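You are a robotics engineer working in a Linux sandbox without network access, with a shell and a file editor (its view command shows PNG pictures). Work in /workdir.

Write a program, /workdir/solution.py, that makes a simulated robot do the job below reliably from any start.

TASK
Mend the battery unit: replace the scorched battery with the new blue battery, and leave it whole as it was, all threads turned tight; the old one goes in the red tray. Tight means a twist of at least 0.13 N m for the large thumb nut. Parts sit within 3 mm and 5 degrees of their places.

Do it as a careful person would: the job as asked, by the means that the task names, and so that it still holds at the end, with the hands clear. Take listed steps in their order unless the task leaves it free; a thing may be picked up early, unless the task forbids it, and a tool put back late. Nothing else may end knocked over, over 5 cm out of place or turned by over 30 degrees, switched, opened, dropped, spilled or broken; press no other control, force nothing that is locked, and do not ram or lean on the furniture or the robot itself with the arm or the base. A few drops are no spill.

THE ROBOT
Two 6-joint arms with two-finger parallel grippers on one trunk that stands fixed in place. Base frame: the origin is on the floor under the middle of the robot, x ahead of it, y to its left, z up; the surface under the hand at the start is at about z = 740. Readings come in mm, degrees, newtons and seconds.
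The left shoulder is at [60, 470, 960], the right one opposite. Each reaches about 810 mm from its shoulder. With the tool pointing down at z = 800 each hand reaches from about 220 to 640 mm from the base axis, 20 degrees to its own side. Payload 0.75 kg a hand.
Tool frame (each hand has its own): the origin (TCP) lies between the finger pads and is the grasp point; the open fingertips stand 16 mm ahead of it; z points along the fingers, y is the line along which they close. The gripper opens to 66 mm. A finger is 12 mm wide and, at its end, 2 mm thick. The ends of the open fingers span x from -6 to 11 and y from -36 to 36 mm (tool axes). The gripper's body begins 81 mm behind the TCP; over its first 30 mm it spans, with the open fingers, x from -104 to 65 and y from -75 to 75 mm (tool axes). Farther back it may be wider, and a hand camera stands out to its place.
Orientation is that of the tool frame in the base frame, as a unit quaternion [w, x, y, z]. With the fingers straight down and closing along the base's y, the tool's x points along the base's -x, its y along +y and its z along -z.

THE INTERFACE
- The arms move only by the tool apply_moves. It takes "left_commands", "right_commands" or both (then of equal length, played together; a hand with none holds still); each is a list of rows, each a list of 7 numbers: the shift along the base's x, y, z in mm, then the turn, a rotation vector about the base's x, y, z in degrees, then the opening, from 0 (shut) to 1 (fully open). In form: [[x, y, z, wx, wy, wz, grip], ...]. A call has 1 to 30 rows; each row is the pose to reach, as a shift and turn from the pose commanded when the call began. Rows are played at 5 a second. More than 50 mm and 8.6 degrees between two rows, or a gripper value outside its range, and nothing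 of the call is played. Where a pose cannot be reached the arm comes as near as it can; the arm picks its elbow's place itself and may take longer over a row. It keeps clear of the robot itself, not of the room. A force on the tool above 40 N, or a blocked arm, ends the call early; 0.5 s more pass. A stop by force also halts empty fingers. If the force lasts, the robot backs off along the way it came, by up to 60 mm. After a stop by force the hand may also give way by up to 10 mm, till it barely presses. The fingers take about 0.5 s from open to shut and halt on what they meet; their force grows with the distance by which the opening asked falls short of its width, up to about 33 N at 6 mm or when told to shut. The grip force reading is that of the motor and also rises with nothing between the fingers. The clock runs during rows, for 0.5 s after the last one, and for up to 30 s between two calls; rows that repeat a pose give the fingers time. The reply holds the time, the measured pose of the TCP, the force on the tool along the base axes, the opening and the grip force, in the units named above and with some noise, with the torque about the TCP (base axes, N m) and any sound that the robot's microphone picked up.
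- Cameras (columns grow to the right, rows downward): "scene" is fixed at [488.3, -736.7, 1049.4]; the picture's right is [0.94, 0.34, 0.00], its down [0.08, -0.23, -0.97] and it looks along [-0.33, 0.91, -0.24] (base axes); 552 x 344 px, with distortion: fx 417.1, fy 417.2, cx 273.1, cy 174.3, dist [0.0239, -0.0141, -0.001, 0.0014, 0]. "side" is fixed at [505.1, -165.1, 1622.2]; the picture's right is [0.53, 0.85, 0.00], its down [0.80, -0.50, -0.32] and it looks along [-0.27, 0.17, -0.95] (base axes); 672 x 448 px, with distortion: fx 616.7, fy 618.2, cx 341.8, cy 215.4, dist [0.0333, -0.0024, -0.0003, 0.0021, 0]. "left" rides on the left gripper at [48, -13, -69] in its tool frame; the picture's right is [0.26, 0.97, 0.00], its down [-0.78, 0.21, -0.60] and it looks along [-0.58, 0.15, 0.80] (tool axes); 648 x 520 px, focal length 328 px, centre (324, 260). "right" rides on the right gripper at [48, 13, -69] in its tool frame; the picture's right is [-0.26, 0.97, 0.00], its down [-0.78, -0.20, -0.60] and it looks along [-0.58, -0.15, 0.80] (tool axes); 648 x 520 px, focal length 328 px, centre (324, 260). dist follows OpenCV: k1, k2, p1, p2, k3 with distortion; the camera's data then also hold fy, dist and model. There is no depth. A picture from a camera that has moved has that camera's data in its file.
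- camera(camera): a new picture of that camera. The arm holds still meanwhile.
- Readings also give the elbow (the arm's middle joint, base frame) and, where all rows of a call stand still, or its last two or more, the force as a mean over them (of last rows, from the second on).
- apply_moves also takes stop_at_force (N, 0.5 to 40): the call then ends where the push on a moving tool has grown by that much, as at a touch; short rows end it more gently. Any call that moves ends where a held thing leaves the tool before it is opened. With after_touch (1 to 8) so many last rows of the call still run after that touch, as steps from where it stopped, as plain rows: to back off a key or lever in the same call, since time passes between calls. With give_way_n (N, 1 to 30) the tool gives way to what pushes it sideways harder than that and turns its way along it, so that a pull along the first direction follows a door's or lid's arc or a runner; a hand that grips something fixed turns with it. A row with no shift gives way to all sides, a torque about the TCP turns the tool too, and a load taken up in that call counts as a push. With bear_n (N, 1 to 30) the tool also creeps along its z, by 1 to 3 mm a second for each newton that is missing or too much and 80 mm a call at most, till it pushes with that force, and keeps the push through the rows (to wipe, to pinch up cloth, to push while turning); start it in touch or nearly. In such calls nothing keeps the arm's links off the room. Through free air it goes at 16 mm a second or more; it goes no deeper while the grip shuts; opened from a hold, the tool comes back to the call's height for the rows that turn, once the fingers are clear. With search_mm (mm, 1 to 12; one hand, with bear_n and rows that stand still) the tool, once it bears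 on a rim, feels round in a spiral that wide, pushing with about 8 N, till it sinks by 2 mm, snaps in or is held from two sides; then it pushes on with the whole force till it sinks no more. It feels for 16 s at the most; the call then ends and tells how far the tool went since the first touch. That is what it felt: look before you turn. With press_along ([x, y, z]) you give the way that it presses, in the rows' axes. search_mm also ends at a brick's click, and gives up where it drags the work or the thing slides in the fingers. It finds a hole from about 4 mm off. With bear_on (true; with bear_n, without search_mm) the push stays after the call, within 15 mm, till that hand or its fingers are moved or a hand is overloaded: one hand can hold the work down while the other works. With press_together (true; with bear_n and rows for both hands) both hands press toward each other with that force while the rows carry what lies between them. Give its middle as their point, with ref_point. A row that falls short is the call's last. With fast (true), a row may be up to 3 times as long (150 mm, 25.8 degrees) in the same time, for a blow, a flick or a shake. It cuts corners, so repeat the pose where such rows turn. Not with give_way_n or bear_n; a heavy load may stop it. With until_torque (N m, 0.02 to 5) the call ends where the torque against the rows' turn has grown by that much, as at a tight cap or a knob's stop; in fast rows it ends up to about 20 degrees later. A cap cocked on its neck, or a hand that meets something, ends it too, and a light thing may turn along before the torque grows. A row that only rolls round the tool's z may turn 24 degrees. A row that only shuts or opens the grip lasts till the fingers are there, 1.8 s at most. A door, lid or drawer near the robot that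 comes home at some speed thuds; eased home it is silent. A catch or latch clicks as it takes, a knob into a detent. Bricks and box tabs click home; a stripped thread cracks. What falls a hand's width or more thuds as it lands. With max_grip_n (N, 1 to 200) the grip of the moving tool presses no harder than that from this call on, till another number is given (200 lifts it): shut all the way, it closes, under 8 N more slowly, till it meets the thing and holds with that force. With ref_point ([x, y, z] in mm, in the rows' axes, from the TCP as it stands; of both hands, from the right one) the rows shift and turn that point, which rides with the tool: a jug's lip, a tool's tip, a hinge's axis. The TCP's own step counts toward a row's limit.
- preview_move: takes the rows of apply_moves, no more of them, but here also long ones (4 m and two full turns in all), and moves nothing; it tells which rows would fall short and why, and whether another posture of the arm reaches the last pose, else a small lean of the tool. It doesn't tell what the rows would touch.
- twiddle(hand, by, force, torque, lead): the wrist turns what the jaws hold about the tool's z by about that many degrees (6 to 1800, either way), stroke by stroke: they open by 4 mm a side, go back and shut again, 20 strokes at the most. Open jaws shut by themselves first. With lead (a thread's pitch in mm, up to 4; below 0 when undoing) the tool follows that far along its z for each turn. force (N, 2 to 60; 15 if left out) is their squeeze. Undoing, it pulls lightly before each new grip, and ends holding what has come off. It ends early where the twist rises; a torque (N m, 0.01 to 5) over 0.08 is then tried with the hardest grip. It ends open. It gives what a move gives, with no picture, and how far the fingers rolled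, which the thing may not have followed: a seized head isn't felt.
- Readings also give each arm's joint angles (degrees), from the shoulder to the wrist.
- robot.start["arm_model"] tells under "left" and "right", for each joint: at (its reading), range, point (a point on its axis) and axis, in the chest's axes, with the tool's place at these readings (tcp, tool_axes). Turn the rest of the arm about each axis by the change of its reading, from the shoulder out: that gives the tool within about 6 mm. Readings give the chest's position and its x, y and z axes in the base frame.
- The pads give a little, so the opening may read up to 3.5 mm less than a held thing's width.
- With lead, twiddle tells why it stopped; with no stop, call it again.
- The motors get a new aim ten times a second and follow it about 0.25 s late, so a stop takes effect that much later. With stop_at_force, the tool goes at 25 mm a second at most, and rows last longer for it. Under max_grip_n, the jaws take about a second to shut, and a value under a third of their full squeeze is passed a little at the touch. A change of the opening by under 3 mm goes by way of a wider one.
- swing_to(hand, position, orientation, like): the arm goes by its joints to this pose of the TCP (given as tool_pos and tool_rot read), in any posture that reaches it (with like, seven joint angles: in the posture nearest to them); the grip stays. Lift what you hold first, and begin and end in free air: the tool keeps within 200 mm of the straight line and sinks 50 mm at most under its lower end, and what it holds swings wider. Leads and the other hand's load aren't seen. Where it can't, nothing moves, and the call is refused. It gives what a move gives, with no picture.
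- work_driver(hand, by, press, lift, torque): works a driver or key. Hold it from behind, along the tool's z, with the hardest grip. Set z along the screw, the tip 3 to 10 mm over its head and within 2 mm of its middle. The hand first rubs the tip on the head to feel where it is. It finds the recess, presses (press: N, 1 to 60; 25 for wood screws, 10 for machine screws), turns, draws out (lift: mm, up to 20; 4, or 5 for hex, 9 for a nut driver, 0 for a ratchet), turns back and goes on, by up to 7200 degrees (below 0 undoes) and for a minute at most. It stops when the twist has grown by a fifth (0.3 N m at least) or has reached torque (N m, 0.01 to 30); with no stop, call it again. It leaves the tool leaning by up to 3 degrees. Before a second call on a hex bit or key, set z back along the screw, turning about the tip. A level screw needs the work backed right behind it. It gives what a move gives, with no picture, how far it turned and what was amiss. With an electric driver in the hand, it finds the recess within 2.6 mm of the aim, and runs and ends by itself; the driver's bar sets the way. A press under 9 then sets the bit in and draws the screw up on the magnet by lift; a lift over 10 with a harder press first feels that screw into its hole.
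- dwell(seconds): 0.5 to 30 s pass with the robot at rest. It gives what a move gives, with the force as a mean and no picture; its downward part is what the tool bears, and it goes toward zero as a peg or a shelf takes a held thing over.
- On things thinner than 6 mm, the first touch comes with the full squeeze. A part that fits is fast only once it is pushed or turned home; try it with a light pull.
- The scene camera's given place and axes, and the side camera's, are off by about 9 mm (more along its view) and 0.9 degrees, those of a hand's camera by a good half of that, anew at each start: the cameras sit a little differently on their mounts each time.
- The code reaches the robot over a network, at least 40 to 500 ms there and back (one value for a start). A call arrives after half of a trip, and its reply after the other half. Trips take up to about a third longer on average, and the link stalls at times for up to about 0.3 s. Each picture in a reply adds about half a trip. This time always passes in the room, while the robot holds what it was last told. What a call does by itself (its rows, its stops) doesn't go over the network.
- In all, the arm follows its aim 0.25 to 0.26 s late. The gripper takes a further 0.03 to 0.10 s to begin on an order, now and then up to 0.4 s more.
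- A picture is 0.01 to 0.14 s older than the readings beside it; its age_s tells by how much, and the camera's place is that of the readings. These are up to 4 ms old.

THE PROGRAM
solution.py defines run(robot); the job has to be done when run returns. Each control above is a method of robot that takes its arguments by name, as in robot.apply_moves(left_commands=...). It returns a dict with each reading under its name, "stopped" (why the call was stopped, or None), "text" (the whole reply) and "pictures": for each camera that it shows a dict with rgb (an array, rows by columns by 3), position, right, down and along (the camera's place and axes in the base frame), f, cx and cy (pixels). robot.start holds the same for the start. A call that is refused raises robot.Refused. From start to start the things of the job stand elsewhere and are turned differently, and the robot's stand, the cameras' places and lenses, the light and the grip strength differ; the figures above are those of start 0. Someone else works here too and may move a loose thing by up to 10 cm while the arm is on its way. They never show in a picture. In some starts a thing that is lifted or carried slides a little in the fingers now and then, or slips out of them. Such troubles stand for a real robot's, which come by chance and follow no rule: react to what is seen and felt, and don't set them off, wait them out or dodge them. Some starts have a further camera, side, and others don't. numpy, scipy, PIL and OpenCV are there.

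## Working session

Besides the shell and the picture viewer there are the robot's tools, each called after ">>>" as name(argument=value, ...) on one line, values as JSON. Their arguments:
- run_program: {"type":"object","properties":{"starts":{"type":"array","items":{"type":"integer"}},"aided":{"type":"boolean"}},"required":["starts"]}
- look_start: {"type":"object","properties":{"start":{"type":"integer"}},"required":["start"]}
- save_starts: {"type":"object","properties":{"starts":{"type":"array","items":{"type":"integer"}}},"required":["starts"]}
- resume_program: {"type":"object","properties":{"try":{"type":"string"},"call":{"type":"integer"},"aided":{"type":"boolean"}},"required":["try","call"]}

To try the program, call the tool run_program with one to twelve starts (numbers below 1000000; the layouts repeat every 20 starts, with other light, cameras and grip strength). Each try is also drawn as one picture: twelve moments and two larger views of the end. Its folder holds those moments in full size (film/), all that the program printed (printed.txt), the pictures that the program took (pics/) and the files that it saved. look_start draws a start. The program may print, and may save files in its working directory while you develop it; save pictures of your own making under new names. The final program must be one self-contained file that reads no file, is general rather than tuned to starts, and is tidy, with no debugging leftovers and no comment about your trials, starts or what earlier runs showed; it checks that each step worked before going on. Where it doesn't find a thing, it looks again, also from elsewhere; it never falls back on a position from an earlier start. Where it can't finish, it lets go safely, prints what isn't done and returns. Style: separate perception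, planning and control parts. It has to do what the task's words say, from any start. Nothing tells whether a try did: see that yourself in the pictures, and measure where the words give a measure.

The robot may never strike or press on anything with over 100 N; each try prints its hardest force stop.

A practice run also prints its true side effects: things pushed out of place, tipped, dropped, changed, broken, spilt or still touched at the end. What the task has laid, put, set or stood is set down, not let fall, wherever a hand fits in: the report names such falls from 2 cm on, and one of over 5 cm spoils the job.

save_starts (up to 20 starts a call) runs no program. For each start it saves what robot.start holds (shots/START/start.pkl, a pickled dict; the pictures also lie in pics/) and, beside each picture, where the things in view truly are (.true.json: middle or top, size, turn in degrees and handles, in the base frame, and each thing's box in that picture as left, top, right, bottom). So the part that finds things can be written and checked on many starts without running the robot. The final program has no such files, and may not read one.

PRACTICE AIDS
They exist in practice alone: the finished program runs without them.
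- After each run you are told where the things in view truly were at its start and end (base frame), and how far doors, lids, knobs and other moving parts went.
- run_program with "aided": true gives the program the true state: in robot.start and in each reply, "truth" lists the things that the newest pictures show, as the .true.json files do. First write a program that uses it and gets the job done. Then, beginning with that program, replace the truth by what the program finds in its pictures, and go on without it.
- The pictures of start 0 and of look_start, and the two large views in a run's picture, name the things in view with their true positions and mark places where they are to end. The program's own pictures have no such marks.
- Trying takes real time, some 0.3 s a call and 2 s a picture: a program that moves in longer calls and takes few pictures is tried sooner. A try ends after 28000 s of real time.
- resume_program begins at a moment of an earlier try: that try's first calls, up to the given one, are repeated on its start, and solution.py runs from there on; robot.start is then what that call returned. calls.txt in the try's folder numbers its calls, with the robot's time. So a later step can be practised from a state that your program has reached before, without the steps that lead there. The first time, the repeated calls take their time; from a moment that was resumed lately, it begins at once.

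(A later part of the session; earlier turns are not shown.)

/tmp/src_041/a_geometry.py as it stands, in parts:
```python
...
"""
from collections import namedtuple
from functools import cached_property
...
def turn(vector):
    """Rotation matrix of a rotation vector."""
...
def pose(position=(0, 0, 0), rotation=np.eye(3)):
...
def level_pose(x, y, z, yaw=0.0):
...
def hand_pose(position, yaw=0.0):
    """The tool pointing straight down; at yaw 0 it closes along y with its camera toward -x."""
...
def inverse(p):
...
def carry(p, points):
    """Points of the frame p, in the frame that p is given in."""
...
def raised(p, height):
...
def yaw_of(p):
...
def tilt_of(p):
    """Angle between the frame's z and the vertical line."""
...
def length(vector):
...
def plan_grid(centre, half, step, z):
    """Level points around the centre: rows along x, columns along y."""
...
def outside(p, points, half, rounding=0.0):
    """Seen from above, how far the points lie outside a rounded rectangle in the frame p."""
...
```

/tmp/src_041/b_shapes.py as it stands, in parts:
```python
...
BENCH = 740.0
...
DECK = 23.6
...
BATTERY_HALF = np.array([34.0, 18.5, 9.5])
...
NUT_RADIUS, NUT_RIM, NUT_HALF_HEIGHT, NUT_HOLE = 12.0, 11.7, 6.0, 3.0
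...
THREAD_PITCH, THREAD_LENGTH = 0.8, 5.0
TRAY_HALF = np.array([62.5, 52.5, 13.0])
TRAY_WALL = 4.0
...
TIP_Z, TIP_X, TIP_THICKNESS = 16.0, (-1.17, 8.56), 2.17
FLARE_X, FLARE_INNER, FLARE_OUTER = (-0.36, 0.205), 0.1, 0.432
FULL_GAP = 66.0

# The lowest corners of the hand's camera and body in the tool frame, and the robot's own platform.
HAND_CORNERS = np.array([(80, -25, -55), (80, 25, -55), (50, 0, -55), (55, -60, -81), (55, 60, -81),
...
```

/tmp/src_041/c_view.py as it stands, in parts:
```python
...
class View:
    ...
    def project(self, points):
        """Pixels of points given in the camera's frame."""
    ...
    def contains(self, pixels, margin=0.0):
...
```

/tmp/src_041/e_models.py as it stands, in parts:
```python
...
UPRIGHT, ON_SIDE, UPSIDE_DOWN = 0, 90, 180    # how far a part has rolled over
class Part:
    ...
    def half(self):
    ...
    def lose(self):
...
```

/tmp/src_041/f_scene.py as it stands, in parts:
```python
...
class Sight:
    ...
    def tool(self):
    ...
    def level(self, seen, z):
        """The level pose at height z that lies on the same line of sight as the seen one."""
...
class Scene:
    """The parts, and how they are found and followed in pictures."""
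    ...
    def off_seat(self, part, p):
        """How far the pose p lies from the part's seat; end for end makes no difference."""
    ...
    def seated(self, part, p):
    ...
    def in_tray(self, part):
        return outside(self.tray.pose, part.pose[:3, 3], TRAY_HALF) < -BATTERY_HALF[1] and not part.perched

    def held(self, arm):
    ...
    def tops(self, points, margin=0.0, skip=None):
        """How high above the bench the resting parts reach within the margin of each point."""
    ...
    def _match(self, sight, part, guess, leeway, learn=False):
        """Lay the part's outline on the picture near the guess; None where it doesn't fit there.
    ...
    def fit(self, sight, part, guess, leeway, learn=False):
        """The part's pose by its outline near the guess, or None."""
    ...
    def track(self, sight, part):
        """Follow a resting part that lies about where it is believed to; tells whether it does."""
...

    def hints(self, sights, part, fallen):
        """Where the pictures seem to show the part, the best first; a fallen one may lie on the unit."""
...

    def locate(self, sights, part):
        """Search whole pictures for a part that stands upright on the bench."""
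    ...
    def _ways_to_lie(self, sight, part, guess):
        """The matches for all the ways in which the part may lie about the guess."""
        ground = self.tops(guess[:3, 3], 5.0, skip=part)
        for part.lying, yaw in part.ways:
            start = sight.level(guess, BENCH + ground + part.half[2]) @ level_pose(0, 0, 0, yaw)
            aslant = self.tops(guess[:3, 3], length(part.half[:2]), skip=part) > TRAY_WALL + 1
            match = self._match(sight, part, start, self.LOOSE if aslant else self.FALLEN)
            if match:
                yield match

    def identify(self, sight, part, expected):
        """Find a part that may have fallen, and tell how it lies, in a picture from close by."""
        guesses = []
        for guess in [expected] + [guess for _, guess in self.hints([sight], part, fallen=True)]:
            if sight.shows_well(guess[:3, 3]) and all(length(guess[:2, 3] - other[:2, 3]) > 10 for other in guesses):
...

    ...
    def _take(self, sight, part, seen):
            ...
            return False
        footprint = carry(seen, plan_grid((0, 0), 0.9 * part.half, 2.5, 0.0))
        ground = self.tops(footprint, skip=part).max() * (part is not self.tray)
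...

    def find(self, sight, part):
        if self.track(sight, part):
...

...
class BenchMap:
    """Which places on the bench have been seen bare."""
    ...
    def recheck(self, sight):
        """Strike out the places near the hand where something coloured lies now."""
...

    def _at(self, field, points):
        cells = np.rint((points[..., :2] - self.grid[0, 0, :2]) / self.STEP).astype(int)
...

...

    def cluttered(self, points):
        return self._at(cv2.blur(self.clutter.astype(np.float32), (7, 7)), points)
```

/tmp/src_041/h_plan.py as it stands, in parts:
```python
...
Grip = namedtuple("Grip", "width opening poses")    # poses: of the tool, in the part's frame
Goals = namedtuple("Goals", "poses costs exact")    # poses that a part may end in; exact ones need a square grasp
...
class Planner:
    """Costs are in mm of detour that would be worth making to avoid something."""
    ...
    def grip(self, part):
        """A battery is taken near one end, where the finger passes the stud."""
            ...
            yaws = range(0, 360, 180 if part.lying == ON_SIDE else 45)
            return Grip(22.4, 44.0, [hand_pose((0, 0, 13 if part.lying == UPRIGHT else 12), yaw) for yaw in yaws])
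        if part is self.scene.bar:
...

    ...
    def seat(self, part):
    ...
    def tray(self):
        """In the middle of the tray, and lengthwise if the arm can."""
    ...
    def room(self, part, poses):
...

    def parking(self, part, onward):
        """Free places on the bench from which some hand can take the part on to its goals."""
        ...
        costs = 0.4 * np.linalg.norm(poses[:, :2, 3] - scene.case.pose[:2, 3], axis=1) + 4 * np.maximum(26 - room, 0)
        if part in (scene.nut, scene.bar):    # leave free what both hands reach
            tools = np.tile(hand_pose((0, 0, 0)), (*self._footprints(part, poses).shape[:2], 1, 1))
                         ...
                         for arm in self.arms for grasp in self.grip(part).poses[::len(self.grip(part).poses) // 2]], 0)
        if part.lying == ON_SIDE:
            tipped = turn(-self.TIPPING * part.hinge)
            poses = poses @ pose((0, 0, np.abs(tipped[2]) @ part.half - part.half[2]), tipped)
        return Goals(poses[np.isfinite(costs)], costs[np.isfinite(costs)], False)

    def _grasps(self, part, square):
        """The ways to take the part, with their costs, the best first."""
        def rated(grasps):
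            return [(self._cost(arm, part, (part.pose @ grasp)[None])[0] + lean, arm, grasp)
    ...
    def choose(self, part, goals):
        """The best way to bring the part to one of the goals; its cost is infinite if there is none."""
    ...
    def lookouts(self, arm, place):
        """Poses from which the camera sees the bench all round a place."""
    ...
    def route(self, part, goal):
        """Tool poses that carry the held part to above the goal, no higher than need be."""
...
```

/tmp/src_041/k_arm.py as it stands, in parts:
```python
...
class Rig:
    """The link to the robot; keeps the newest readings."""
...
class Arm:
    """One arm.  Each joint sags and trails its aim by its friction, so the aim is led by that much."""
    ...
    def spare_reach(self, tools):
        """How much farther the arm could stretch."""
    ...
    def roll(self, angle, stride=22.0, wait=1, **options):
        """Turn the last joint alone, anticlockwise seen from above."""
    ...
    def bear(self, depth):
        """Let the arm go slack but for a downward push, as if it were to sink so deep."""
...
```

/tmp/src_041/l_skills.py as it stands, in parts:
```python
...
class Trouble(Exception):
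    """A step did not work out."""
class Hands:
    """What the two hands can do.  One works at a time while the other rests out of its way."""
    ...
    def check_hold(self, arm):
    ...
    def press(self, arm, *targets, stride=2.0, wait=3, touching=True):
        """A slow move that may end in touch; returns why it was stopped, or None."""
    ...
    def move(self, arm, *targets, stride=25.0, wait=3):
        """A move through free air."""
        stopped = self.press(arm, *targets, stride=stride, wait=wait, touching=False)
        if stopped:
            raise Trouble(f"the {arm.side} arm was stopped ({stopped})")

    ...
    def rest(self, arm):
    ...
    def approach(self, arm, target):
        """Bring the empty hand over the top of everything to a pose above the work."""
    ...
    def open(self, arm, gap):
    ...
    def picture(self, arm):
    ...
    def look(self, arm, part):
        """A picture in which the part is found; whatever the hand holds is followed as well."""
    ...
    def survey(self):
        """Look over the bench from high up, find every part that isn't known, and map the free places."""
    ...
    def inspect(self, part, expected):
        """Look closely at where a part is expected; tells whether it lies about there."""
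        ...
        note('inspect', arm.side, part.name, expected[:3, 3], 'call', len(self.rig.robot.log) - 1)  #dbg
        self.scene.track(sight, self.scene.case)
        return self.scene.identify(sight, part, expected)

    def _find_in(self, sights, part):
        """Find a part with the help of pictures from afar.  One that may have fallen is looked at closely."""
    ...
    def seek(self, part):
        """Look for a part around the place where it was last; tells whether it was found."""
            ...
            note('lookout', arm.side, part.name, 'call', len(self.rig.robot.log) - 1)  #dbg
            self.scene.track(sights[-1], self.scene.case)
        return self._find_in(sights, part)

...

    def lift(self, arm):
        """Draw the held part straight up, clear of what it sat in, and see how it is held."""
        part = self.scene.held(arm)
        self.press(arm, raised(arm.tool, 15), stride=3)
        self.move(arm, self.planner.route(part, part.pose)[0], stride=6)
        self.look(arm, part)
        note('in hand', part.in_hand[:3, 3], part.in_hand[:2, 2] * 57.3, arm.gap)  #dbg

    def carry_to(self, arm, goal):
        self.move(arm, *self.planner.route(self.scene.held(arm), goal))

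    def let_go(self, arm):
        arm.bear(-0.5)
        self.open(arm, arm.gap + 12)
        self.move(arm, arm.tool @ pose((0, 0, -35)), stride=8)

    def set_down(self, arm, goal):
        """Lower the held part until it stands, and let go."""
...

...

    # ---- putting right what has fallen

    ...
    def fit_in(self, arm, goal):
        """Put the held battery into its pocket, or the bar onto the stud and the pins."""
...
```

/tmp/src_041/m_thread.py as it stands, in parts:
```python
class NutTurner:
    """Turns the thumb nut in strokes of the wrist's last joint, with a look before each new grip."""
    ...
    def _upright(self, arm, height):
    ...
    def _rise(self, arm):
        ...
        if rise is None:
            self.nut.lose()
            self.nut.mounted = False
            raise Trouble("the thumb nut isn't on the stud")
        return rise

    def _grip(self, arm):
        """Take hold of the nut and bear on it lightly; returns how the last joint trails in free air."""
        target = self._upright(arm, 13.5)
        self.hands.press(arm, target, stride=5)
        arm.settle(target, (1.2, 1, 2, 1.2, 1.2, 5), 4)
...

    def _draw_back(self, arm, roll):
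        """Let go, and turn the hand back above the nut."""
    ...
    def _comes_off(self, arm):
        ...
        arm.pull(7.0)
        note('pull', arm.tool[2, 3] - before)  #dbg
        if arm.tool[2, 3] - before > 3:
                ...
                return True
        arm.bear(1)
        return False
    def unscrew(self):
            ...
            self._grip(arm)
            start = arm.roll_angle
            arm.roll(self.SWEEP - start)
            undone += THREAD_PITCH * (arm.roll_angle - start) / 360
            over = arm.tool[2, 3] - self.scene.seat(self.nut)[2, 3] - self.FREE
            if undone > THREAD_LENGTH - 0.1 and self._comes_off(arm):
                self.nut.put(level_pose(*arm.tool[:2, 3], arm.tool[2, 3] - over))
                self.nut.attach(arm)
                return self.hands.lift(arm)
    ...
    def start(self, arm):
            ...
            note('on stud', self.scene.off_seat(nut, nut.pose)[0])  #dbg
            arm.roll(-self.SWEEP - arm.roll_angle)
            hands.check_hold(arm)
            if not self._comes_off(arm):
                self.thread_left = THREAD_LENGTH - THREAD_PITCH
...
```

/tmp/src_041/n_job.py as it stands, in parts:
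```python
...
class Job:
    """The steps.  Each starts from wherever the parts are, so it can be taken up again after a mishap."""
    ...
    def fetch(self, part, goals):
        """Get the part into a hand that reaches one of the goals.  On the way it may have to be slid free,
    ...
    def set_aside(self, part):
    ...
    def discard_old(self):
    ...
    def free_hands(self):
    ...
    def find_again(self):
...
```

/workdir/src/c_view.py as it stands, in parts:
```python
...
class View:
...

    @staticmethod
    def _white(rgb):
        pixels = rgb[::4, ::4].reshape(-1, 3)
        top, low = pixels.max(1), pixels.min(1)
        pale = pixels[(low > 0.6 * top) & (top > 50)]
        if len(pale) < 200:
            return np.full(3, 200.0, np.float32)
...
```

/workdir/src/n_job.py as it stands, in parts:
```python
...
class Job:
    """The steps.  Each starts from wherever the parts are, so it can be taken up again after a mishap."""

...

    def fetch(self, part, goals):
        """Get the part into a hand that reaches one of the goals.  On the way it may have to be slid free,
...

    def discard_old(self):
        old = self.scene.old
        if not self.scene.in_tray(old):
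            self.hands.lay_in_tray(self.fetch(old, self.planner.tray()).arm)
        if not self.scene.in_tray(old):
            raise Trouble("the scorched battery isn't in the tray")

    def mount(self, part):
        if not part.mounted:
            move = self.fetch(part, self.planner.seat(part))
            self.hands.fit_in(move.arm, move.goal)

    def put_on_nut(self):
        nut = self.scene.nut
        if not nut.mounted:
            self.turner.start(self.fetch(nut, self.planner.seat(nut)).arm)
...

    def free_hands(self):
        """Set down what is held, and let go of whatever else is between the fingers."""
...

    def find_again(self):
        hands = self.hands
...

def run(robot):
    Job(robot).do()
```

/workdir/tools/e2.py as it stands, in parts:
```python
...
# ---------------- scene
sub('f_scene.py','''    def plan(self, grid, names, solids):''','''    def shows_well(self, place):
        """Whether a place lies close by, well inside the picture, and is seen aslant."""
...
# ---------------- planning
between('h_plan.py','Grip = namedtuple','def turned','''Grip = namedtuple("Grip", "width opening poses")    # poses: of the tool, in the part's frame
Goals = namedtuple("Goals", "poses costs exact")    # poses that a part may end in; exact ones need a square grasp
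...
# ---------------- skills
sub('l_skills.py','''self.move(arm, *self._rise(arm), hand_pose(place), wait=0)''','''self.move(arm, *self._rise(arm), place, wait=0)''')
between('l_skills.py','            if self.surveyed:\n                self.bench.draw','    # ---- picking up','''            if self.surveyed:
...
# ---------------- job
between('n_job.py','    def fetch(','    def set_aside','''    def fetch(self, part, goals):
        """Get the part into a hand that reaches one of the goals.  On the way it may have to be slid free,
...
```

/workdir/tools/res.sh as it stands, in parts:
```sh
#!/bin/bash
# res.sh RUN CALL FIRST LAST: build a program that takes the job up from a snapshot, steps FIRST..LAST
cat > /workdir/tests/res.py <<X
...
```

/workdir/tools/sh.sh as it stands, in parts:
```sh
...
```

```bash
cd /workdir/tools; python3 - <<'E'
from ed import *
# --- nut grip further in on the pads
sub('b_shapes.py','FULL_GAP = 66.0\n','FULL_GAP = 66.0\nINWARD = pose((-1.2, 0, 0))    # the TCP lies at the pads\' edge, from where a round thing is squeezed out\n')
sub('h_plan.py','return Grip(22.4, 44.0, [hand_pose((0, 0, 13 if part.lying == UPRIGHT else 12), yaw) for yaw in yaws])',
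 'height = 13 if part.lying == UPRIGHT else 12\n            return Grip(22.4, 44.0, [hand_pose((0, 0, height), yaw) @ INWARD for yaw in yaws])')
sub('m_thread.py','target = self._upright(arm, 13.5)\n','target = self._upright(arm, 13.3) @ INWARD\n')
# --- strokes that lose the nut
sub('m_thread.py','''    def _draw_back(self, arm, roll):''','''    def _stroke(self, arm, roll):
        """Turn the gripped nut till the last joint is at this angle; returns how far the nut has climbed."""
        start = arm.roll_angle
        stopped = arm.roll(roll - start)
        self.hands.touched = True
        self.hands.check_hold(arm)
        if stopped or arm.gap < 0.6 * self.hands.planner.grip(self.nut).width:
            raise Trouble("the fingers have slid off the thumb nut")
        return THREAD_PITCH * (arm.roll_angle - start) / 360

    def _draw_back(self, arm, roll):''')
sub('m_thread.py','''            start = arm.roll_angle
            arm.roll(self.SWEEP - start)
            undone += THREAD_PITCH * (arm.roll_angle - start) / 360
''','''            undone += self._stroke(arm, self.SWEEP)
''')
sub('m_thread.py','''            arm.roll(-self.SWEEP - arm.roll_angle)
            hands.check_hold(arm)
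''','''            self._stroke(arm, -self.SWEEP)
''')
sub('m_thread.py','''            if far:
                arm.roll(-self.SWEEP - arm.roll_angle)
''','''            if far:
                self._stroke(arm, -self.SWEEP)
''')
between('m_thread.py','''        note('pull', arm.tool''','''        arm.bear(1)''','''        rise = arm.tool[2, 3] - before
        note('pull', rise)  #dbg
        if rise > 3 and rise - self.scene.case_rise(self.hands.picture(arm)) > 2.5:
            return True
''')
sub('m_thread.py','''                self.nut.put(level_pose(*arm.tool[:2, 3], arm.tool[2, 3] - over))
''','''                self.nut.put(level_pose(*(arm.tool @ inverse(INWARD))[:2, 3], arm.tool[2, 3] - over))
''')
sub('m_thread.py','''            self.nut.lose()
            self.nut.mounted = False
''','''            self.nut.lose()
''')
# --- scene
sub('f_scene.py','''    def hints(self, sights, part, fallen):''','''    def watch_case(self, sight):
        """Follow the case; where it should be in the picture and isn't, search for it."""
        place = sight.view.project(carry(inverse(sight.camera), self.case.pose[:3, 3]))
        if not self.track(sight, self.case) and sight.view.contains(place, 40):
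            self.locate([sight], self.case)

    def case_rise(self, sight):
        """How high above the bench the picture shows the case."""
        seen = self.fit(sight, self.case, self.case.pose, self.LOOSE)
        note('case rise', seen is not None and seen[2, 3] - BENCH)  #dbg
        return 0.0 if seen is None else seen[2, 3] - BENCH

    def hints(self, sights, part, fallen):''')
between('f_scene.py','''        footprint = carry(seen''','''    def find(self''','''        footprint = carry(seen, plan_grid((0, 0), part.half, 2.0, 0.0))
        ground = self.tops(footprint, 4.0, skip=part).max() * (part is not self.tray)
        floor = min(ground, self.tops(seen[:3, 3], skip=part), TRAY_WALL)
        height = seen[2, 3] - part.half[2] - BENCH
        if not -25 < height < ground + 25:
            return False
        fits = part is not self.tray and part.lying == UPRIGHT
        shift = self.off_seat(part, seen)[0] if fits else None
        if fits and part is self.nut and self.bar.mounted and length(shift[:2]) < NUT_RADIUS / 2:
            part.put(raised(self.seat(part), np.clip(shift[2], 0, THREAD_LENGTH)), mounted=True)
        elif fits and self.seated(part, seen):
            part.put(self.seat(part), mounted=True)
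        elif ground > TRAY_WALL + 1 and (height > floor + 5 or tilt_of(seen) > 8):
            part.put(seen, perched=True)
        else:
            part.put(sight.level(seen, BENCH + floor + part.half[2]))
        return True

''')
between('f_scene.py','''        ground = self.tops(guess[:3, 3], 5.0, skip=part)''','''    def identify(''','''        ground = self.tops(guess[:3, 3], 5.0, skip=part)
        aslant = self.tops(guess[:3, 3], length(part.half[:2]), skip=part) > TRAY_WALL + 1
        for part.lying, yaw in part.ways:
            starts = [sight.level(guess, BENCH + ground + part.half[2]) @ level_pose(0, 0, 0, yaw)]
            if aslant and part.lying != ON_SIDE:
                leaning = sight.level(guess, BENCH + max(ground, DECK / 2) + part.half[2])
                starts += [leaning @ pose(rotation=turn(lean * axis)) for axis in np.eye(3)[:2]
                           for lean in np.array([-1, 1]) * min(np.degrees(DECK / 2 / (part.half[1::-1] @ axis[:2])), 35)]
            yield from filter(None, (self._match(sight, part, start, self.LOOSE if aslant else self.FALLEN)
                                     for start in starts))

''')
sub('f_scene.py','''    def _at(self, field, points):''','''    def strike_out(self, place):
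        """Give up a place where nothing could be set down."""
        self.bare &= np.linalg.norm(self.grid[..., :2] - place[:2], axis=2) > 20

    def _at(self, field, points):''')
sub('f_scene.py','''    def cluttered(self, points):''','''    def headroom(self, points):
        """The distance from each point to the nearest thing that is bulky, and so may be tall."""
        def distance(mask):
            return self.STEP * cv2.distanceTransform(mask.astype(np.uint8), cv2.DIST_L2, 5)

        return self._at(distance(distance(self.clutter) < 40) - 40, points)

    def cluttered(self, points):''')
# --- planner
sub('h_plan.py','''        if part in (scene.nut, scene.bar):    # leave''','''        costs += 6 * np.maximum(90 - self.bench.headroom(poses[:, :3, 3]), 0)
        if part in (scene.nut, scene.bar):    # leave''')
between('h_plan.py','''        if part.lying == ON_SIDE:
            tipped''','''        return Goals(poses[np.isfinite''','''        if part.lying == ON_SIDE:
            poses = poses @ self._slanted(part, turn(-self.TIPPING * part.hinge))
        if part.holder and tilt_of(part.in_hand) > 12:    # at worst it is set down as it hangs
            hanging = hand_pose((0, 0, 0)) @ part.in_hand
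            hanging = turn((0, 0, -yaw_of(hanging))) @ hanging[:3, :3]
            poses = np.concatenate([poses, level @ self._slanted(part, hanging)])
            costs = np.r_[costs, costs + self.STRETCHED]
''')
sub('h_plan.py','''        if part.lying == ON_SIDE:
            poses = poses @ self._slanted''','''        level = poses
        if part.lying == ON_SIDE:
            poses = level @ self._slanted''')
sub('h_plan.py','''    def parking(self, part, onward):''','''    @staticmethod
    def _slanted(part, rotation):
        """The step from lying flat on the bench to standing on one edge with this slant."""
        return pose((0, 0, np.abs(rotation[2]) @ part.half - part.half[2]), rotation)

    def parking(self, part, onward):''')
# --- skills
sub('l_skills.py','''        self.scene.track(sight, self.scene.case)
        return self.scene.identify''','''        self.scene.watch_case(sight)
        return self.scene.identify''')
sub('l_skills.py','''            self.scene.track(sights[-1], self.scene.case)''','''            self.scene.watch_case(sights[-1])''')
between('l_skills.py','''    def lift(self, arm):''','''    def carry_to(''','''    def lift(self, arm):
        """Draw the held part straight up, clear of what it sat in, and see how it is held."""
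        scene, start = self.scene, arm.tool
        part = scene.held(arm)
        self.press(arm, raised(start, 15), stride=3)
        on_stud = part in (scene.nut, scene.bar) and length(scene.off_seat(part, part.pose)[0][:2]) < NUT_RADIUS
        if on_stud and scene.case_rise(self.picture(arm)) > 4:
            self.press(arm, raised(start, -2), stride=3)
            part.put(raised(scene.seat(part), THREAD_LENGTH * (part is scene.nut)), mounted=True)
            scene.nut.put(raised(scene.seat(scene.nut), THREAD_LENGTH), mounted=True)
            self.let_go(arm)
            raise Trouble(f"the unit comes up with the {part.name}")
        self.move(arm, self.planner.route(part, part.pose)[0], stride=6)
        self.look(arm, part)
        note('in hand', part.in_hand[:3, 3], part.in_hand[:2, 2] * 57.3, arm.gap)  #dbg

''')
between('l_skills.py','''    def set_down(self, arm, goal):''','''    # ---- putting right''','''    def lower(self, arm, goal):
        """Lower the held part until it, or a fingertip, meets the ground; tells whether it got that far."""
        part = self.scene.held(arm)
        target = goal @ inverse(part.in_hand)
        tips = carry(target, [(x, 0, TIP_Z) for x in TIP_X])[:, 2].min()
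        target = raised(target, max(goal[2, 3] - np.abs(goal[2, :3]) @ part.half - tips, 0))
        self.move(arm, raised(target, 10), stride=8)
        self.press(arm, raised(target, -4), stride=3)
        note('down', part.name, part.pose[2, 3] - goal[2, 3], arm.tool[2, 3] - target[2, 3])  #dbg
        return arm.tool[2, 3] - target[2, 3] < 7

    def release(self, arm, goal):
        """Let go of the lowered part, and see where it has come to lie."""
        part = self.scene.held(arm)
        settled = tilt_of(goal) < 5 and part.pose[2, 3] - goal[2, 3] < 7
        part.put(level_pose(*part.pose[:2, 3], goal[2, 3], yaw_of(part.pose)))
        self.let_go(arm)
        if settled:
            self.look(arm, part)
        else:
            part.lose()
            if not self.inspect(part, part.pose):
                raise Trouble(f"the {part.name} has rolled away")

    def park(self, arm, onward):
        """Set the held part down on a free place of the bench.  Where the hand is held up on the way
        down, try elsewhere; if that happens again, it is the part that hangs lower than thought."""
        part, held_up = self.scene.held(arm), False
        for _ in range(5):
            move = self.planner.choose(part, self.planner.parking(part, onward))
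            if move.goal is None:
                break
            note('park', part.name, move.goal[:3, 3] - self.scene.case.pose[:3, 3], yaw_of(move.goal), move.cost)  #dbg
            self.carry_to(arm, move.goal)
            self.bench.recheck(self.look(arm, part))
            if self.planner.room(part, move.goal[None])[0] > 4:
                if self.lower(arm, move.goal) or held_up:
                    return self.release(arm, move.goal)
                held_up = True
                self.bench.strike_out(move.goal[:3, 3])
                self.lift(arm)
        raise Trouble(f"there is no free place for the {part.name}")

    def lay_in_tray(self, arm):
        part = self.scene.held(arm)
        for _ in range(4):
            move = self.planner.choose(part, self.planner.tray())
            if move.goal is None:
                break
            self.carry_to(arm, move.goal)
            before = self.scene.tray.pose
            self.look(arm, self.scene.tray)
            change = self.scene.tray.pose[:3, 3] - before[:3, 3]
            if length(change) < 15:
                if self.lower(arm, pose(change) @ move.goal):
                    return self.release(arm, pose(change) @ move.goal)
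                break
        raise Trouble(f"the {part.name} doesn't get down into the tray")

''')
# --- job
between('n_job.py','''    """The steps.  Each''','''    def fetch(''','''    """The steps.  Which is next follows from where the parts are, so the job is taken up again after a mishap."""

    MOST_STEPS, MOST_REPEATS = 45, 8

    def __init__(self, robot):
        rig = Rig(robot)
        self.troubles = (Trouble, robot.Refused)
        self.arms = [Arm(rig, side) for side in ("left", "right")]
        self.scene = Scene(self.arms)
        bench = BenchMap(self.scene)
        self.planner = Planner(self.scene, bench, self.arms)
        self.hands = Hands(rig, self.arms, self.scene, bench, self.planner)
        self.turner = NutTurner(self.hands)
        self.tight = False

    def steps_left(self):
        scene = self.scene
        nut, bar, old, new = scene.nut, scene.bar, scene.old, scene.new
        clamped = new.mounted and bar.mounted
        steps = [("take off the thumb nut", self.take_off_nut, not clamped and (nut.mounted or nut.perched)),
                 ("take off the clamp bar", lambda: self.set_aside(bar), not new.mounted and (bar.mounted or bar.perched)),
                 ("lay the scorched battery in the tray", self.discard_old, not scene.in_tray(old)),
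                 ("put in the new battery", lambda: self.mount(new), not new.mounted),
                 ("put on the clamp bar", lambda: self.mount(bar), not clamped),
                 ("put on the thumb nut", self.put_on_nut, not (clamped and nut.mounted)),
                 ("turn the thumb nut tight", self.tighten, not self.tight)]
        return [(name, step) for name, step, due in steps if due]

''')
between('n_job.py','''    def discard_old(self):''','''    def free_hands(''','''    def discard_old(self):
        self.hands.lay_in_tray(self.fetch(self.scene.old, self.planner.tray()).arm)

    def mount(self, part):
        move = self.fetch(part, self.planner.seat(part))
        self.hands.fit_in(move.arm, move.goal)

    def put_on_nut(self):
        self.turner.start(self.fetch(self.scene.nut, self.planner.seat(self.scene.nut)).arm)

    def tighten(self):
        print(f"The thumb nut is tight at about {self.turner.tighten():.2f} N m.")
        self.tight = True

''')
between('n_job.py','''    def find_again(self):''','''def run(robot)''','''    def find_parts(self):
        hands = self.hands
        for part in self.scene.parts:
            if hands.surveyed and not part.known and part.pose is not None:
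                hands.seek(part)
        if not (hands.surveyed and all(part.known for part in self.scene.parts)):
            hands.survey()

    def work(self):
        """Do step after step, till none is left or the same trouble keeps coming back."""
        troubles = Counter()
        for _ in range(self.MOST_STEPS):
            name = "take stock"
            try:
                self.free_hands()
                self.find_parts()
                if not self.steps_left():
                    return
                name, step = self.steps_left()[0]
                note('==', name, 'call', len(self.hands.rig.robot.log) - 1, 't', self.hands.rig.readings['time_s']); snapshot(self)  #dbg
                step()
            except self.troubles as trouble:
                print(f"Trying to {name}: {trouble}.")
                note('call', len(self.hands.rig.robot.log) - 1); snapshot(self)  #dbg
                troubles[str(trouble)] += 1
                if troubles[str(trouble)] >= self.MOST_REPEATS:
                    return

    def finish(self):
        for _ in range(3):
            try:
                self.free_hands()
                for arm in self.arms:
                    self.hands.rest(arm)
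                break
            except self.troubles as trouble:
                print(f"Trying to draw the hands back: {trouble}.")
        left = [name for name, _ in self.steps_left()]
        print("Not done: " + "; ".join(left) + "." if left else "The battery unit is mended.")


''')
sub('n_job.py','''    Job(robot).do()''','''    job = Job(robot)
    job.work()
    job.finish()''')
sub('a_geometry.py','from collections import namedtuple','from collections import Counter, namedtuple')
sub('f_scene.py','''        return outside(self.tray.pose, part.pose[:3, 3], TRAY_HALF) < -BATTERY_HALF[1] and not part.perched''',
'''        return (self.tray.pose is not None and part.known and not (part.holder or part.perched)
                and outside(self.tray.pose, part.pose[:3, 3], TRAY_HALF) < -BATTERY_HALF[1])''')
sub('l_skills.py','''        stopped = self.press(arm, *targets, stride=stride, wait=wait, touching=False)
        if stopped:
            raise Trouble(f"the {arm.side} arm was stopped ({stopped})")''','''        if self.press(arm, *targets, stride=stride, wait=wait, touching=False):
            raise Trouble(f"the {arm.side} arm was stopped on its way")''')
E
sed -i 's/^    for name,step in .*$/    job.MOST_STEPS=$3; job.work(); job.finish() if $3>8 else 0/; /if not job.attempt/d; s/FIRST LAST: build a program that takes the job up from a snapshot, steps FIRST..LAST/STEPS: take the job up from a snapshot/' res.sh; cat res.sh
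python3 - <<'E'
s=open('/workdir/tests/debug.py').read()
s+='''
def _attempt(job,name,step):
    for k in range(6):
        try:
            if k: job.free_hands(); job.find_parts()
            note('==',name,k,'call',len(job.hands.rig.robot.log)-1); step(); return True
        except job.troubles as t: print(name,t)
    return False
Job.attempt=_attempt; Job.find_again=Job.find_parts
'''
open('/workdir/tests/debug.py','w').write(s)
E
```

```text
#!/bin/bash
# res.sh RUN CALL STEPS: take the job up from a snapshot
cat > /workdir/tests/res.py <<X
def run(robot):
    job=restore(robot,'/workdir/runs/$1/snap_$2.pkl')
    job.MOST_STEPS=$3; job.work(); job.finish() if $3>8 else 0
X
cd /workdir; python3 tools/build.py tests/res.py
```

```bash
cd /workdir/tools; python3 - <<'E'
from ed import *
between('l_skills.py','''    def seek(self, part):''','''    # ---- picking up''','''    def seek(self, part):
        """Look for a part around the place where it was last.  The nut is too small to be seen
        from afar, so it is sought to either side of that place as well."""
        last = part.pose
        for aside in (0, -200, 200) if part is self.scene.nut else (0,):
            part.rest = pose((0, aside, 0)) @ last
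            arm = max(self.arms, key=lambda arm: arm.spare_reach(hand_pose(part.pose[:3, 3])))
            arm.grip, sights = 1.0, []
            for tool in self.planner.lookouts(arm, part.pose[:3, 3]):
                self.approach(arm, tool)
                sights.append(self.picture(arm))
                note('lookout', arm.side, part.name, 'call', len(self.rig.robot.log) - 1)  #dbg
                self.scene.watch_case(sights[-1])
            if self._find_in(sights, part):
                return
        part.rest = last

''')
E
cat > pk.py <<'E'
"""pk.py: parking choices for nut and bar from the first snapshots"""
from dev import *
g=globals(); load_src(g); exec(open('../tests/debug.py').read(),g)
seen=set()
for run in sorted(glob.glob('../runs/0*'),reverse=True):
    F=sorted(glob.glob(run+'/snap_*.pkl'),key=lambda f:int(f.split('_')[-1][:-4])); n=int(run.split('start')[1])%20
    if len(F)<3 or n in seen or 'notes.txt' not in os.listdir(run) or not open(run+'/notes.txt').read().startswith(('== look','mount','    fit')): continue
    L=pickle.load(open(run+'/log.pkl','rb'))
    for f in F:
        S=pickle.load(open(f,'rb'))
        if S['surveyed'] and not S['parts'][6][0]['mounted'] and S['parts'][5][0]['mounted']: break
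    else: continue
    c=int(f.split('_')[-1][:-4]); last=[r for _,_,r in L[:c+1] if 'left_tool_pos' in r][-1]
    try: job=restore(FakeRobot(last),f)
    except Exception as e: continue
    seen.add(n); p=job.planner; bar=job.scene.bar; m=p.choose(bar,p.parking(bar,p.seat(bar)))
    builtins.print(n,m.arm.side,(m.goal[:2,3]-job.scene.case.pose[:2,3]).round(),round(yaw_of(m.goal)),round(m.cost),'headroom',job.hands.bench.headroom(m.goal[:3,3]).round(),[l[15:60] for l in open(run+'/notes.txt') if l.startswith('park clamp')][:1])
E
python3 pk.py
```

```text
1 left [-90. 200.] -30 235 headroom 228.0 ['[-90. 200.   5.] -30.26 169.42\n']
8 right [ -40. -330.] -90 267 headroom 143.0 ['[  70. -160.    5.] -0.36 197.80\n']
6 right [-90. -60.] 0 84 headroom 200.0 ['[-90. -60.   5.] 0.14 84.96\n']
18 left [-80. 230.] -30 238 headroom 220.0 ['[-80. 230.   5.] -30.45 171.54\n']
17 left [-100.  100.] 0 57 headroom 252.0 ['[-100.  100.    5.] 0.28 57.59\n']
16 left [ 40. 220.] 30 93 headroom 102.0 ['[ 40. 220.   5.] 30.28 94.82\n']
13 left [ 20. 200.] 30 86 headroom 112.0 ['[ 20. 200.   5.] 30.01 87.69\n']
15 left [-60. 240.] 0 101 headroom 192.0 ['[-60. 240.   5.] -0.20 101.27\n']
14 right [-100. -160.] 30 153 headroom 225.0 ['[-100. -160.    5.] 30.56 142.97\n']
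9 right [-110. -150.] 0 1239 headroom 230.0 ['[-110. -150.    5.] 0.23 655.42\n']
12 left [-40. 310.] -30 134 headroom 169.0 ['[-50. 170.   5.] 0.41 128.68\n']
11 right [  70. -190.] 1 1408 headroom 81.0 ['[  70. -170.    5.] 0.48 751.34\n']
10 left [-20. 160.] 60 187 headroom 160.0 ['[-30. 160.   5.] 60.12 130.77\n']
7 right [  50. -190.] -30 160 headroom 90.0 ['[  60. -180.    5.] 0.21 109.40\n']
3 right [  70. -190.] 0 248 headroom 78.0 ['[-100.   80.    5.] -0.38 146.58\n']
2 left [ 10. 210.] -120 237 headroom 124.0 ['[ 20. 200.   5.] -120.15 166.73\n']
4 right [-110. -160.] -1 1221 headroom 232.0 ['[-110. -160.    5.] -0.44 150.40\n']
19 left [  0. 170.] 60 75 headroom 134.0 ['[  0. 170.   5.] 59.91 74.68\n']Traceback (most recent call last):
  File "/workdir/tools/pk.py", line 6, in <module>
    F=sorted(glob.glob(run+'/snap_*.pkl'),key=lambda f:int(f.split('_')[-1][:-4])); n=int(run.split('start')[1])%20
  File "/workdir/tools/pk.py", line 6, in <lambda>
    F=sorted(glob.glob(run+'/snap_*.pkl'),key=lambda f:int(f.split('_')[-1][:-4])); n=int(run.split('start')[1])%20
                                                       ~~~^^^^^^^^^^^^^^^^^^^^^^^
ValueError: invalid literal for int() with base 10: 'onstud'
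```

```bash
cd /workdir; python3 tools/build.py
```

```text
(no output)
```

>>> run_program(starts=[8,24,29,31], aided=true)

```text
start 8: the program ran to its end; ended at 833 s after 392 calls; force stops 0; side effects: none; picture: runs/046_start8/film.png
truly, at the start (base frame, mm): blue battery middle [365.0, -6.0, 763.0], turned -90.0 degrees; blue battery middle [335.0, 160.0, 749.0], turned -28.0 degrees; yellow clamp bar middle [365.0, -40.0, 778.0], turned -90.0 degrees; large thumb nut middle [365.0, -40.0, 789.0], turned -90.0 degrees; scorched battery middle [365.0, -74.0, 763.0], turned -90.0 degrees; red tray top [331.0, -219.0, 744.0], turned -76.0 degrees; red tray middle [331.0, -219.0, 753.0], turned -76.0 degrees; battery unit case middle [365.0, -40.0, 765.0], turned -90.0 degrees; red plug middle [401.0, -410.0, 746.0], turned -90.0 degrees; parts bin middle [590.0, -100.0, 802.0], turned -90.0 degrees; pencil middle [585.0, -245.0, 744.0], turned 8.0 degrees; red lead middle [315.0, -460.0, 743.0]; insulating tape middle [495.0, 40.0, 749.0], turned -90.0 degrees; red plug middle [401.0, -510.0, 746.0], turned -90.0 degrees; used adapter board middle [645.0, -85.0, 748.0], turned -104.0 degrees; used adapter board middle [678.0, -120.0, 748.0], turned -82.0 degrees
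truly, at the end (base frame, mm): blue battery middle [354.0, -15.0, 763.0], turned -87.0 degrees; blue battery middle [356.0, -83.0, 763.0], turned 93.0 degrees; yellow clamp bar middle [355.0, -49.0, 778.0], turned -88.0 degrees; large thumb nut middle [355.0, -49.0, 789.0], turned 140.0 degrees; scorched battery middle [333.0, -217.0, 753.0], turned -91.0 degrees; red tray top [331.0, -219.0, 744.0], turned -76.0 degrees; red tray middle [331.0, -219.0, 753.0], turned -76.0 degrees; red plug middle [401.0, -410.0, 746.0], turned -90.0 degrees; red lead middle [315.0, -460.0, 743.0]; red plug middle [401.0, -510.0, 746.0], turned -90.0 degrees; cell tester middle [545.0, 330.0, 754.0], turned -96.0 degrees; white plug middle [400.0, -562.0, 746.0], turned -90.0 degrees; battery unit case middle [355.0, -49.0, 765.0], turned -87.0 degrees; pencil middle [585.0, -245.0, 744.0], turned 8.0 degrees; yellow plug middle [402.0, -614.0, 746.0], turned -90.0 degrees; steel parts dish middle [570.0, 150.0, 761.0], turned -90.0 degrees
truly, parts that move: cell tester's contact clip turns from 0 (shut) to 100 (open) degrees: -0 at the start, -0 to -0 on the way, -0 at the end; tester's TEST key slides from 0 (shut) to 2 (open) mm: -0 at the start, -0 to -0 on the way, -0 at the end
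Trying to put in the new battery: the new battery has slipped out of the fingers.
Trying to put on the clamp bar: the clamp bar has slipped out of the fingers.
The thumb nut is tight at about 0.28 N m.
The battery unit is mended.

start 24: the program ran to its end; ended at 625 s after 332 calls; force stops 0; side effects: none; picture: runs/046_start24/film.png
truly, at the start (base frame, mm): blue battery middle [465.0, -6.0, 763.0], turned -90.0 degrees; blue battery middle [481.0, 212.0, 749.0], turned -57.0 degrees; yellow clamp bar middle [465.0, -40.0, 778.0], turned -90.0 degrees; large thumb nut middle [465.0, -40.0, 789.0], turned -90.0 degrees; scorched battery middle [465.0, -74.0, 763.0], turned -90.0 degrees; red tray top [470.0, -200.0, 744.0], turned -102.0 degrees; battery unit case middle [465.0, -40.0, 765.0], turned -90.0 degrees; insulating tape middle [595.0, 40.0, 749.0], turned -90.0 degrees; red tray middle [470.0, -200.0, 753.0], turned -102.0 degrees; steel parts dish middle [670.0, 150.0, 761.0], turned -90.0 degrees; tester's TEST key middle [625.0, 307.0, 764.0], slid to -0.0 (shut 0.0, open 2.0); cell tester's contact clip middle [615.0, 333.0, 770.0], turned to -0.0 degrees (shut 0.0, open 100.0); cell tester middle [645.0, 330.0, 754.0], turned -96.0 degrees; red plug middle [501.0, -410.0, 746.0], turned -90.0 degrees; red lead middle [415.0, -460.0, 743.0]
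truly, at the end (base frame, mm): blue battery middle [457.0, -14.0, 763.0], turned -90.0 degrees; blue battery middle [457.0, -83.0, 763.0], turned -90.0 degrees; yellow clamp bar middle [457.0, -48.0, 778.0], turned -90.0 degrees; large thumb nut middle [457.0, -48.0, 789.0], turned -94.0 degrees; scorched battery middle [472.0, -199.0, 753.0], turned -103.0 degrees; red tray top [470.0, -200.0, 744.0], turned -102.0 degrees; red lead middle [415.0, -460.0, 743.0]; red plug middle [501.0, -410.0, 746.0], turned -90.0 degrees; red tray middle [470.0, -200.0, 753.0], turned -102.0 degrees; red plug middle [501.0, -510.0, 746.0], turned -90.0 degrees; cell tester's contact clip middle [615.0, 333.0, 770.0], turned to -0.0 degrees (shut 0.0, open 100.0); tester's TEST key middle [625.0, 307.0, 764.0], slid to -0.0 (shut 0.0, open 2.0); battery unit case middle [457.0, -48.0, 765.0], turned -90.0 degrees; small circuit board middle [600.0, 470.0, 744.0], turned -83.0 degrees; cell tester middle [645.0, 330.0, 754.0], turned -96.0 degrees; yellow plug middle [502.0, -614.0, 746.0], turned -90.0 degrees
truly, parts that move: tester's TEST key slides from 0 (shut) to 2 (open) mm: -0 at the start, -0 to -0 on the way, -0 at the end; cell tester's contact clip turns from 0 (shut) to 100 (open) degrees: -0 at the start, -0 to -0 on the way, -0 at the end
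The thumb nut is tight at about 0.29 N m.
The battery unit is mended.

start 29: the program ran to its end; ended at 647 s after 364 calls; force stops 0; side effects: none; picture: runs/046_start29/film.png
truly, at the start (base frame, mm): blue battery middle [465.0, -6.0, 763.0], turned -90.0 degrees; blue battery middle [366.0, 151.0, 749.0], turned -40.0 degrees; yellow clamp bar middle [465.0, -40.0, 778.0], turned -90.0 degrees; large thumb nut middle [465.0, -40.0, 789.0], turned -90.0 degrees; scorched battery middle [465.0, -74.0, 763.0], turned -90.0 degrees; red tray top [472.0, -204.0, 744.0], turned -85.0 degrees; battery unit case middle [465.0, -40.0, 765.0], turned -90.0 degrees; red tray middle [472.0, -204.0, 753.0], turned -85.0 degrees; insulating tape middle [595.0, 40.0, 749.0], turned -90.0 degrees; red plug middle [501.0, -410.0, 746.0], turned -90.0 degrees; red lead middle [415.0, -460.0, 743.0]; steel parts dish middle [670.0, 150.0, 761.0], turned -90.0 degrees; tester's TEST key middle [625.0, 307.0, 764.0], slid to -0.0 (shut 0.0, open 2.0); parts bin middle [690.0, -100.0, 802.0], turned -90.0 degrees; cell tester's contact clip middle [615.0, 333.0, 770.0], turned to -0.0 degrees (shut 0.0, open 100.0); pencil middle [685.0, -245.0, 744.0], turned 8.0 degrees
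truly, at the end (base frame, mm): blue battery middle [463.0, -7.0, 763.0], turned -92.0 degrees; blue battery middle [461.0, -75.0, 763.0], turned -92.0 degrees; yellow clamp bar middle [463.0, -41.0, 778.0], turned -92.0 degrees; large thumb nut middle [462.0, -41.0, 789.0], turned 131.0 degrees; scorched battery middle [474.0, -204.0, 753.0], turned -101.0 degrees; red tray top [472.0, -204.0, 744.0], turned -85.0 degrees; red lead middle [415.0, -460.0, 743.0]; red tray middle [472.0, -204.0, 753.0], turned -85.0 degrees; red plug middle [501.0, -410.0, 746.0], turned -90.0 degrees; red plug middle [501.0, -510.0, 746.0], turned -90.0 degrees; cell tester's contact clip middle [615.0, 333.0, 770.0], turned to -0.0 degrees (shut 0.0, open 100.0); tester's TEST key middle [625.0, 307.0, 764.0], slid to -0.0 (shut 0.0, open 2.0); white plug middle [500.0, -562.0, 746.0], turned -90.0 degrees; battery unit case middle [462.0, -41.0, 765.0], turned -92.0 degrees; small circuit board middle [600.0, 470.0, 744.0], turned -83.0 degrees; cell tester middle [645.0, 330.0, 754.0], turned -96.0 degrees
truly, parts that move: tester's TEST key slides from 0 (shut) to 2 (open) mm: -0 at the start, -0 to -0 on the way, -0 at the end; cell tester's contact clip turns from 0 (shut) to 100 (open) degrees: -0 at the start, -0 to -0 on the way, -0 at the end
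Trying to put on the thumb nut: the thumb nut isn't where it was.
The thumb nut is tight at about 0.31 N m.
The battery unit is mended.

start 31: the program ran to its end; ended at 844 s after 365 calls; force stops 0; side effects: none; picture: runs/046_start31/film.png
truly, at the start (base frame, mm): blue battery middle [465.0, -6.0, 763.0], turned -90.0 degrees; blue battery middle [515.0, 170.0, 749.0], turned 37.0 degrees; yellow clamp bar middle [465.0, -40.0, 778.0], turned -90.0 degrees; large thumb nut middle [465.0, -40.0, 789.0], turned -90.0 degrees; scorched battery middle [465.0, -74.0, 763.0], turned -90.0 degrees; red tray top [423.0, -196.0, 744.0], turned -84.0 degrees; battery unit case middle [465.0, -40.0, 765.0], turned -90.0 degrees; insulating tape middle [595.0, 40.0, 749.0], turned -90.0 degrees; red tray middle [423.0, -196.0, 753.0], turned -84.0 degrees; tester's TEST key middle [624.0, 307.0, 764.0], slid to -0.0 (shut 0.0, open 2.0); steel parts dish middle [670.0, 150.0, 761.0], turned -90.0 degrees; cell tester's contact clip middle [615.0, 333.0, 770.0], turned to -0.0 degrees (shut 0.0, open 100.0)
truly, at the end (base frame, mm): blue battery middle [461.0, -12.0, 763.0], turned -91.0 degrees; blue battery middle [460.0, -79.0, 763.0], turned -91.0 degrees; yellow clamp bar middle [461.0, -46.0, 778.0], turned -91.0 degrees; large thumb nut middle [461.0, -46.0, 789.0], turned 137.0 degrees; scorched battery middle [424.0, -196.0, 753.0], turned -99.0 degrees; red tray top [423.0, -196.0, 744.0], turned -84.0 degrees; red tray middle [423.0, -196.0, 753.0], turned -84.0 degrees; red lead middle [415.0, -460.0, 743.0]; red plug middle [501.0, -410.0, 746.0], turned -90.0 degrees; red plug middle [501.0, -510.0, 746.0], turned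 -90.0 degrees; cell tester's contact clip middle [615.0, 333.0, 770.0], turned to -0.0 degrees (shut 0.0, open 100.0); tester's TEST key middle [624.0, 307.0, 764.0], slid to -0.0 (shut 0.0, open 2.0); white plug middle [501.0, -562.0, 746.0], turned -90.0 degrees; battery unit case middle [461.0, -46.0, 765.0], turned -91.0 degrees; small circuit board middle [600.0, 470.0, 744.0], turned -83.0 degrees; cell tester middle [645.0, 330.0, 754.0], turned -96.0 degrees
truly, parts that move: tester's TEST key slides from 0 (shut) to 2 (open) mm: -0 at the start, -0 to -0 on the way, -0 at the end; cell tester's contact clip turns from 0 (shut) to 100 (open) degrees: -0 at the start, -0 to -0 on the way, -0 at the end
Trying to put in the new battery: the new battery isn't where it was.
The thumb nut is tight at about 0.30 N m.
The battery unit is mended.
```

```bash
cd /workdir/tools; cat > drift2.py <<'E'
"""drift2.py runs: where the case was pushed"""
from dev import *
for run in sys.argv[1:]:
    L=pickle.load(open('../runs/'+run+'/log.pkl','rb')); last=None; out=[]
    steps=[(int(l.split('call ')[1].split()[0]),l[3:].split(' call')[0]) for l in open('../runs/'+run+'/notes.txt') if l.startswith('==')]
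    for i,(n,k,r) in enumerate(L):
        for x in (r.get('truth') or []) if n=='camera' else []:
            if 'unit case' in x['name']:
                c=np.array(x['centre'][:2])
                if last is not None and np.abs(c-last).max()>0: out.append(([s for j,s in steps if j<=i][-1][-14:],(c-last).astype(int).tolist()))
                last=c
    d={}
    for s,v in out: d.setdefault(s,[]).append('%d,%d'%tuple(v))
    print(run,d)
E
python3 drift2.py 046_start8 046_start24 046_start29 046_start31 043_start21 041_start17 041_start6; python3 mover.py -4; for r in 046_start8 046_start24 046_start29 046_start31; do grep -h "^pull\|^case rise" ../runs/$r/notes.txt | tr '\n' ';'; grep "^in hand" ../runs/$r/notes.txt | awk '$NF>19 && $NF<24' | tr '\n' ';'; echo; done; ./sh.sh 046_start29 | sed -n '/put on the thumb/,$p' | cut -c1-150 | head -30
```

```text
046_start8 {' the thumb nut': ['-1,0', '0,-1', '0,-1'], 'ry in the tray': ['0,1'], 'humb nut tight': ['-2,-1', '-1,0', '-1,-1', '0,-1', '-1,-1', '-2,-1', '-2,-3']}
046_start24 {' the thumb nut': ['-1,-1', '-1,-1', '0,-1'], 'humb nut tight': ['-1,0', '-2,-2', '-2,-2', '-1,-1']}
046_start29 {' the thumb nut': ['-1,-1', '-1,0'], 'humb nut tight': ['1,0', '-1,0', '0,-1', '0,1', '-1,0']}
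046_start31 {' the thumb nut': ['0,-1', '-1,0', '0,-1'], ' the clamp bar': ['0,1'], 'humb nut tight': ['0,-1', '-2,-1', '0,-1', '-1,-2']}
043_start21 {'he thumb nut 0': ['0,1'], 'mb nut tight 0': ['-1,0', '0,1', '1,0', '0,1']}
041_start17 {'he thumb nut 0': ['0,-1', '1,0', '0,-1'], ' in the tray 0': ['0,1'], 'mb nut tight 0': ['1,-1', '0,1']}
041_start6 {'he clamp bar 0': ['0,1'], 'mb nut tight 0': ['0,1', '1,-1', '0,-1', '-1,0']}
046_start31 blue battery 156 160 [359.  21. 749.] [360.  88. 749.] nearest hand 55
046_start8 used adapter board 100 112 [645. -85. 748.] [677. -84. 748.] nearest hand 246
046_start8 blue battery 151 153 [304.  92. 749.] [402.  79. 749.] nearest hand 58
pull 6.15;case rise -0.30;case rise -0.05;case rise -0.63;pull 0.65;in hand [-0.04 -0.26 12.24] [0.25 0.11] 21.20;in hand [ 0.62 -0.08 11.51] [-0.19 -0.77] 21.40;
pull 7.98;case rise -0.41;case rise -0.40;case rise -0.07;pull 0.33;in hand [-0.93 -0.48 17.15] [ 1.27 -0.6 ] 22.40;in hand [ 0.08  0.24 13.01] [ 0.18 -0.11] 21.40;
pull 5.36;case rise -0.22;case rise 0.16;case rise -0.35;pull 0.09;in hand [-0.15  0.08 15.  ] [ 0.92 -0.16] 22.40;in hand [-0.5  -0.03 10.64] [0.16 0.54] 21.40;
pull 7.42;case rise -0.09;case rise -0.26;case rise -0.50;pull 0.29;in hand [ 0.47  0.11 12.85] [ 1.07 -0.14] 21.10;in hand [ 1.34 -0.05 12.03] [-0.09  0.01] 22.10;
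== put on the thumb nut call 206 t 381.10
fetch thumb nut 0 right False 580 roll -96.00 tilt 0.00
    nut 0 0.96 [365.15 -88.9  746.  ] 0.00 [0.]
   identify thumb nut [(0, np.float64(0.96), [365.0, -89.0, 746.0])]
    nut 0 0.03 [375.67 -85.03 746.  ] 0.00 [0.]
   identify thumb nut []
    nut 0 0.03 [375.67 -85.03 746.  ] 0.00 [0.]
    nut 0 0.09 [ 416.08 -130.42  746.  ] 0.00 [ 0.  4. 26.]
   identify thumb nut []
!! Trying to put on the thumb nut: the thumb nut isn't where it was.
call 211
inspect right thumb nut [388.9  -22.65 746.  ] call 219
    nut 0 1.16 [388.37 -22.35 746.  ] 0.00 [0.]
    nut 0 0.15 [443.62  19.93 774.38] 25.00 [24. 33. 43.]
    nut 180 0.12 [415.22 -75.83 770.  ] 0.00 [ 0. 24.]
    nut 0 -0.01 [493.63  -4.39 783.38] 25.00 [24. 33. 43.]
   identify thumb nut [(0, np.float64(1.16), [388.0, -22.0, 746.0])]
== put on the thumb nut call 219 t 412.20
fetch thumb nut 0 right False 581 roll -99.00 tilt 0.00
    nut 0 0.95 [388.29 -21.88 746.  ] 0.00 [0.]
   identify thumb nut [(0, np.float64(0.95), [388.0, -22.0, 746.0])]
    nut 0 0.86 [388.31 -21.83 746.  ] 0.00 [0.]
   identify thumb nut [(0, np.float64(0.86), [388.0, -22.0, 746.0])]
at thumb nut [ 0.06  0.51  3.11  0.24 -0.27 -1.02]
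in hand [-0.5  -0.03 10.64] [0.16 0.54] 21.40
line up [ 0.86  0.07  0.58  0.2  -0.2   0.16]
on stud [-0.06 -0.37  5.06]
pull 0.09
== turn the thumb nut tight call 249 t 479.70
rise 5.54; 5.12; 4.48; 3.52; 2.97; 2.29; -134 0.08 0.16 21.40; -140 0.13 0.17 21.40; -145 0.17 0.24 21.40; -151 0.18 0.24 21.40; -157 0.24 0.34 21.40;
```

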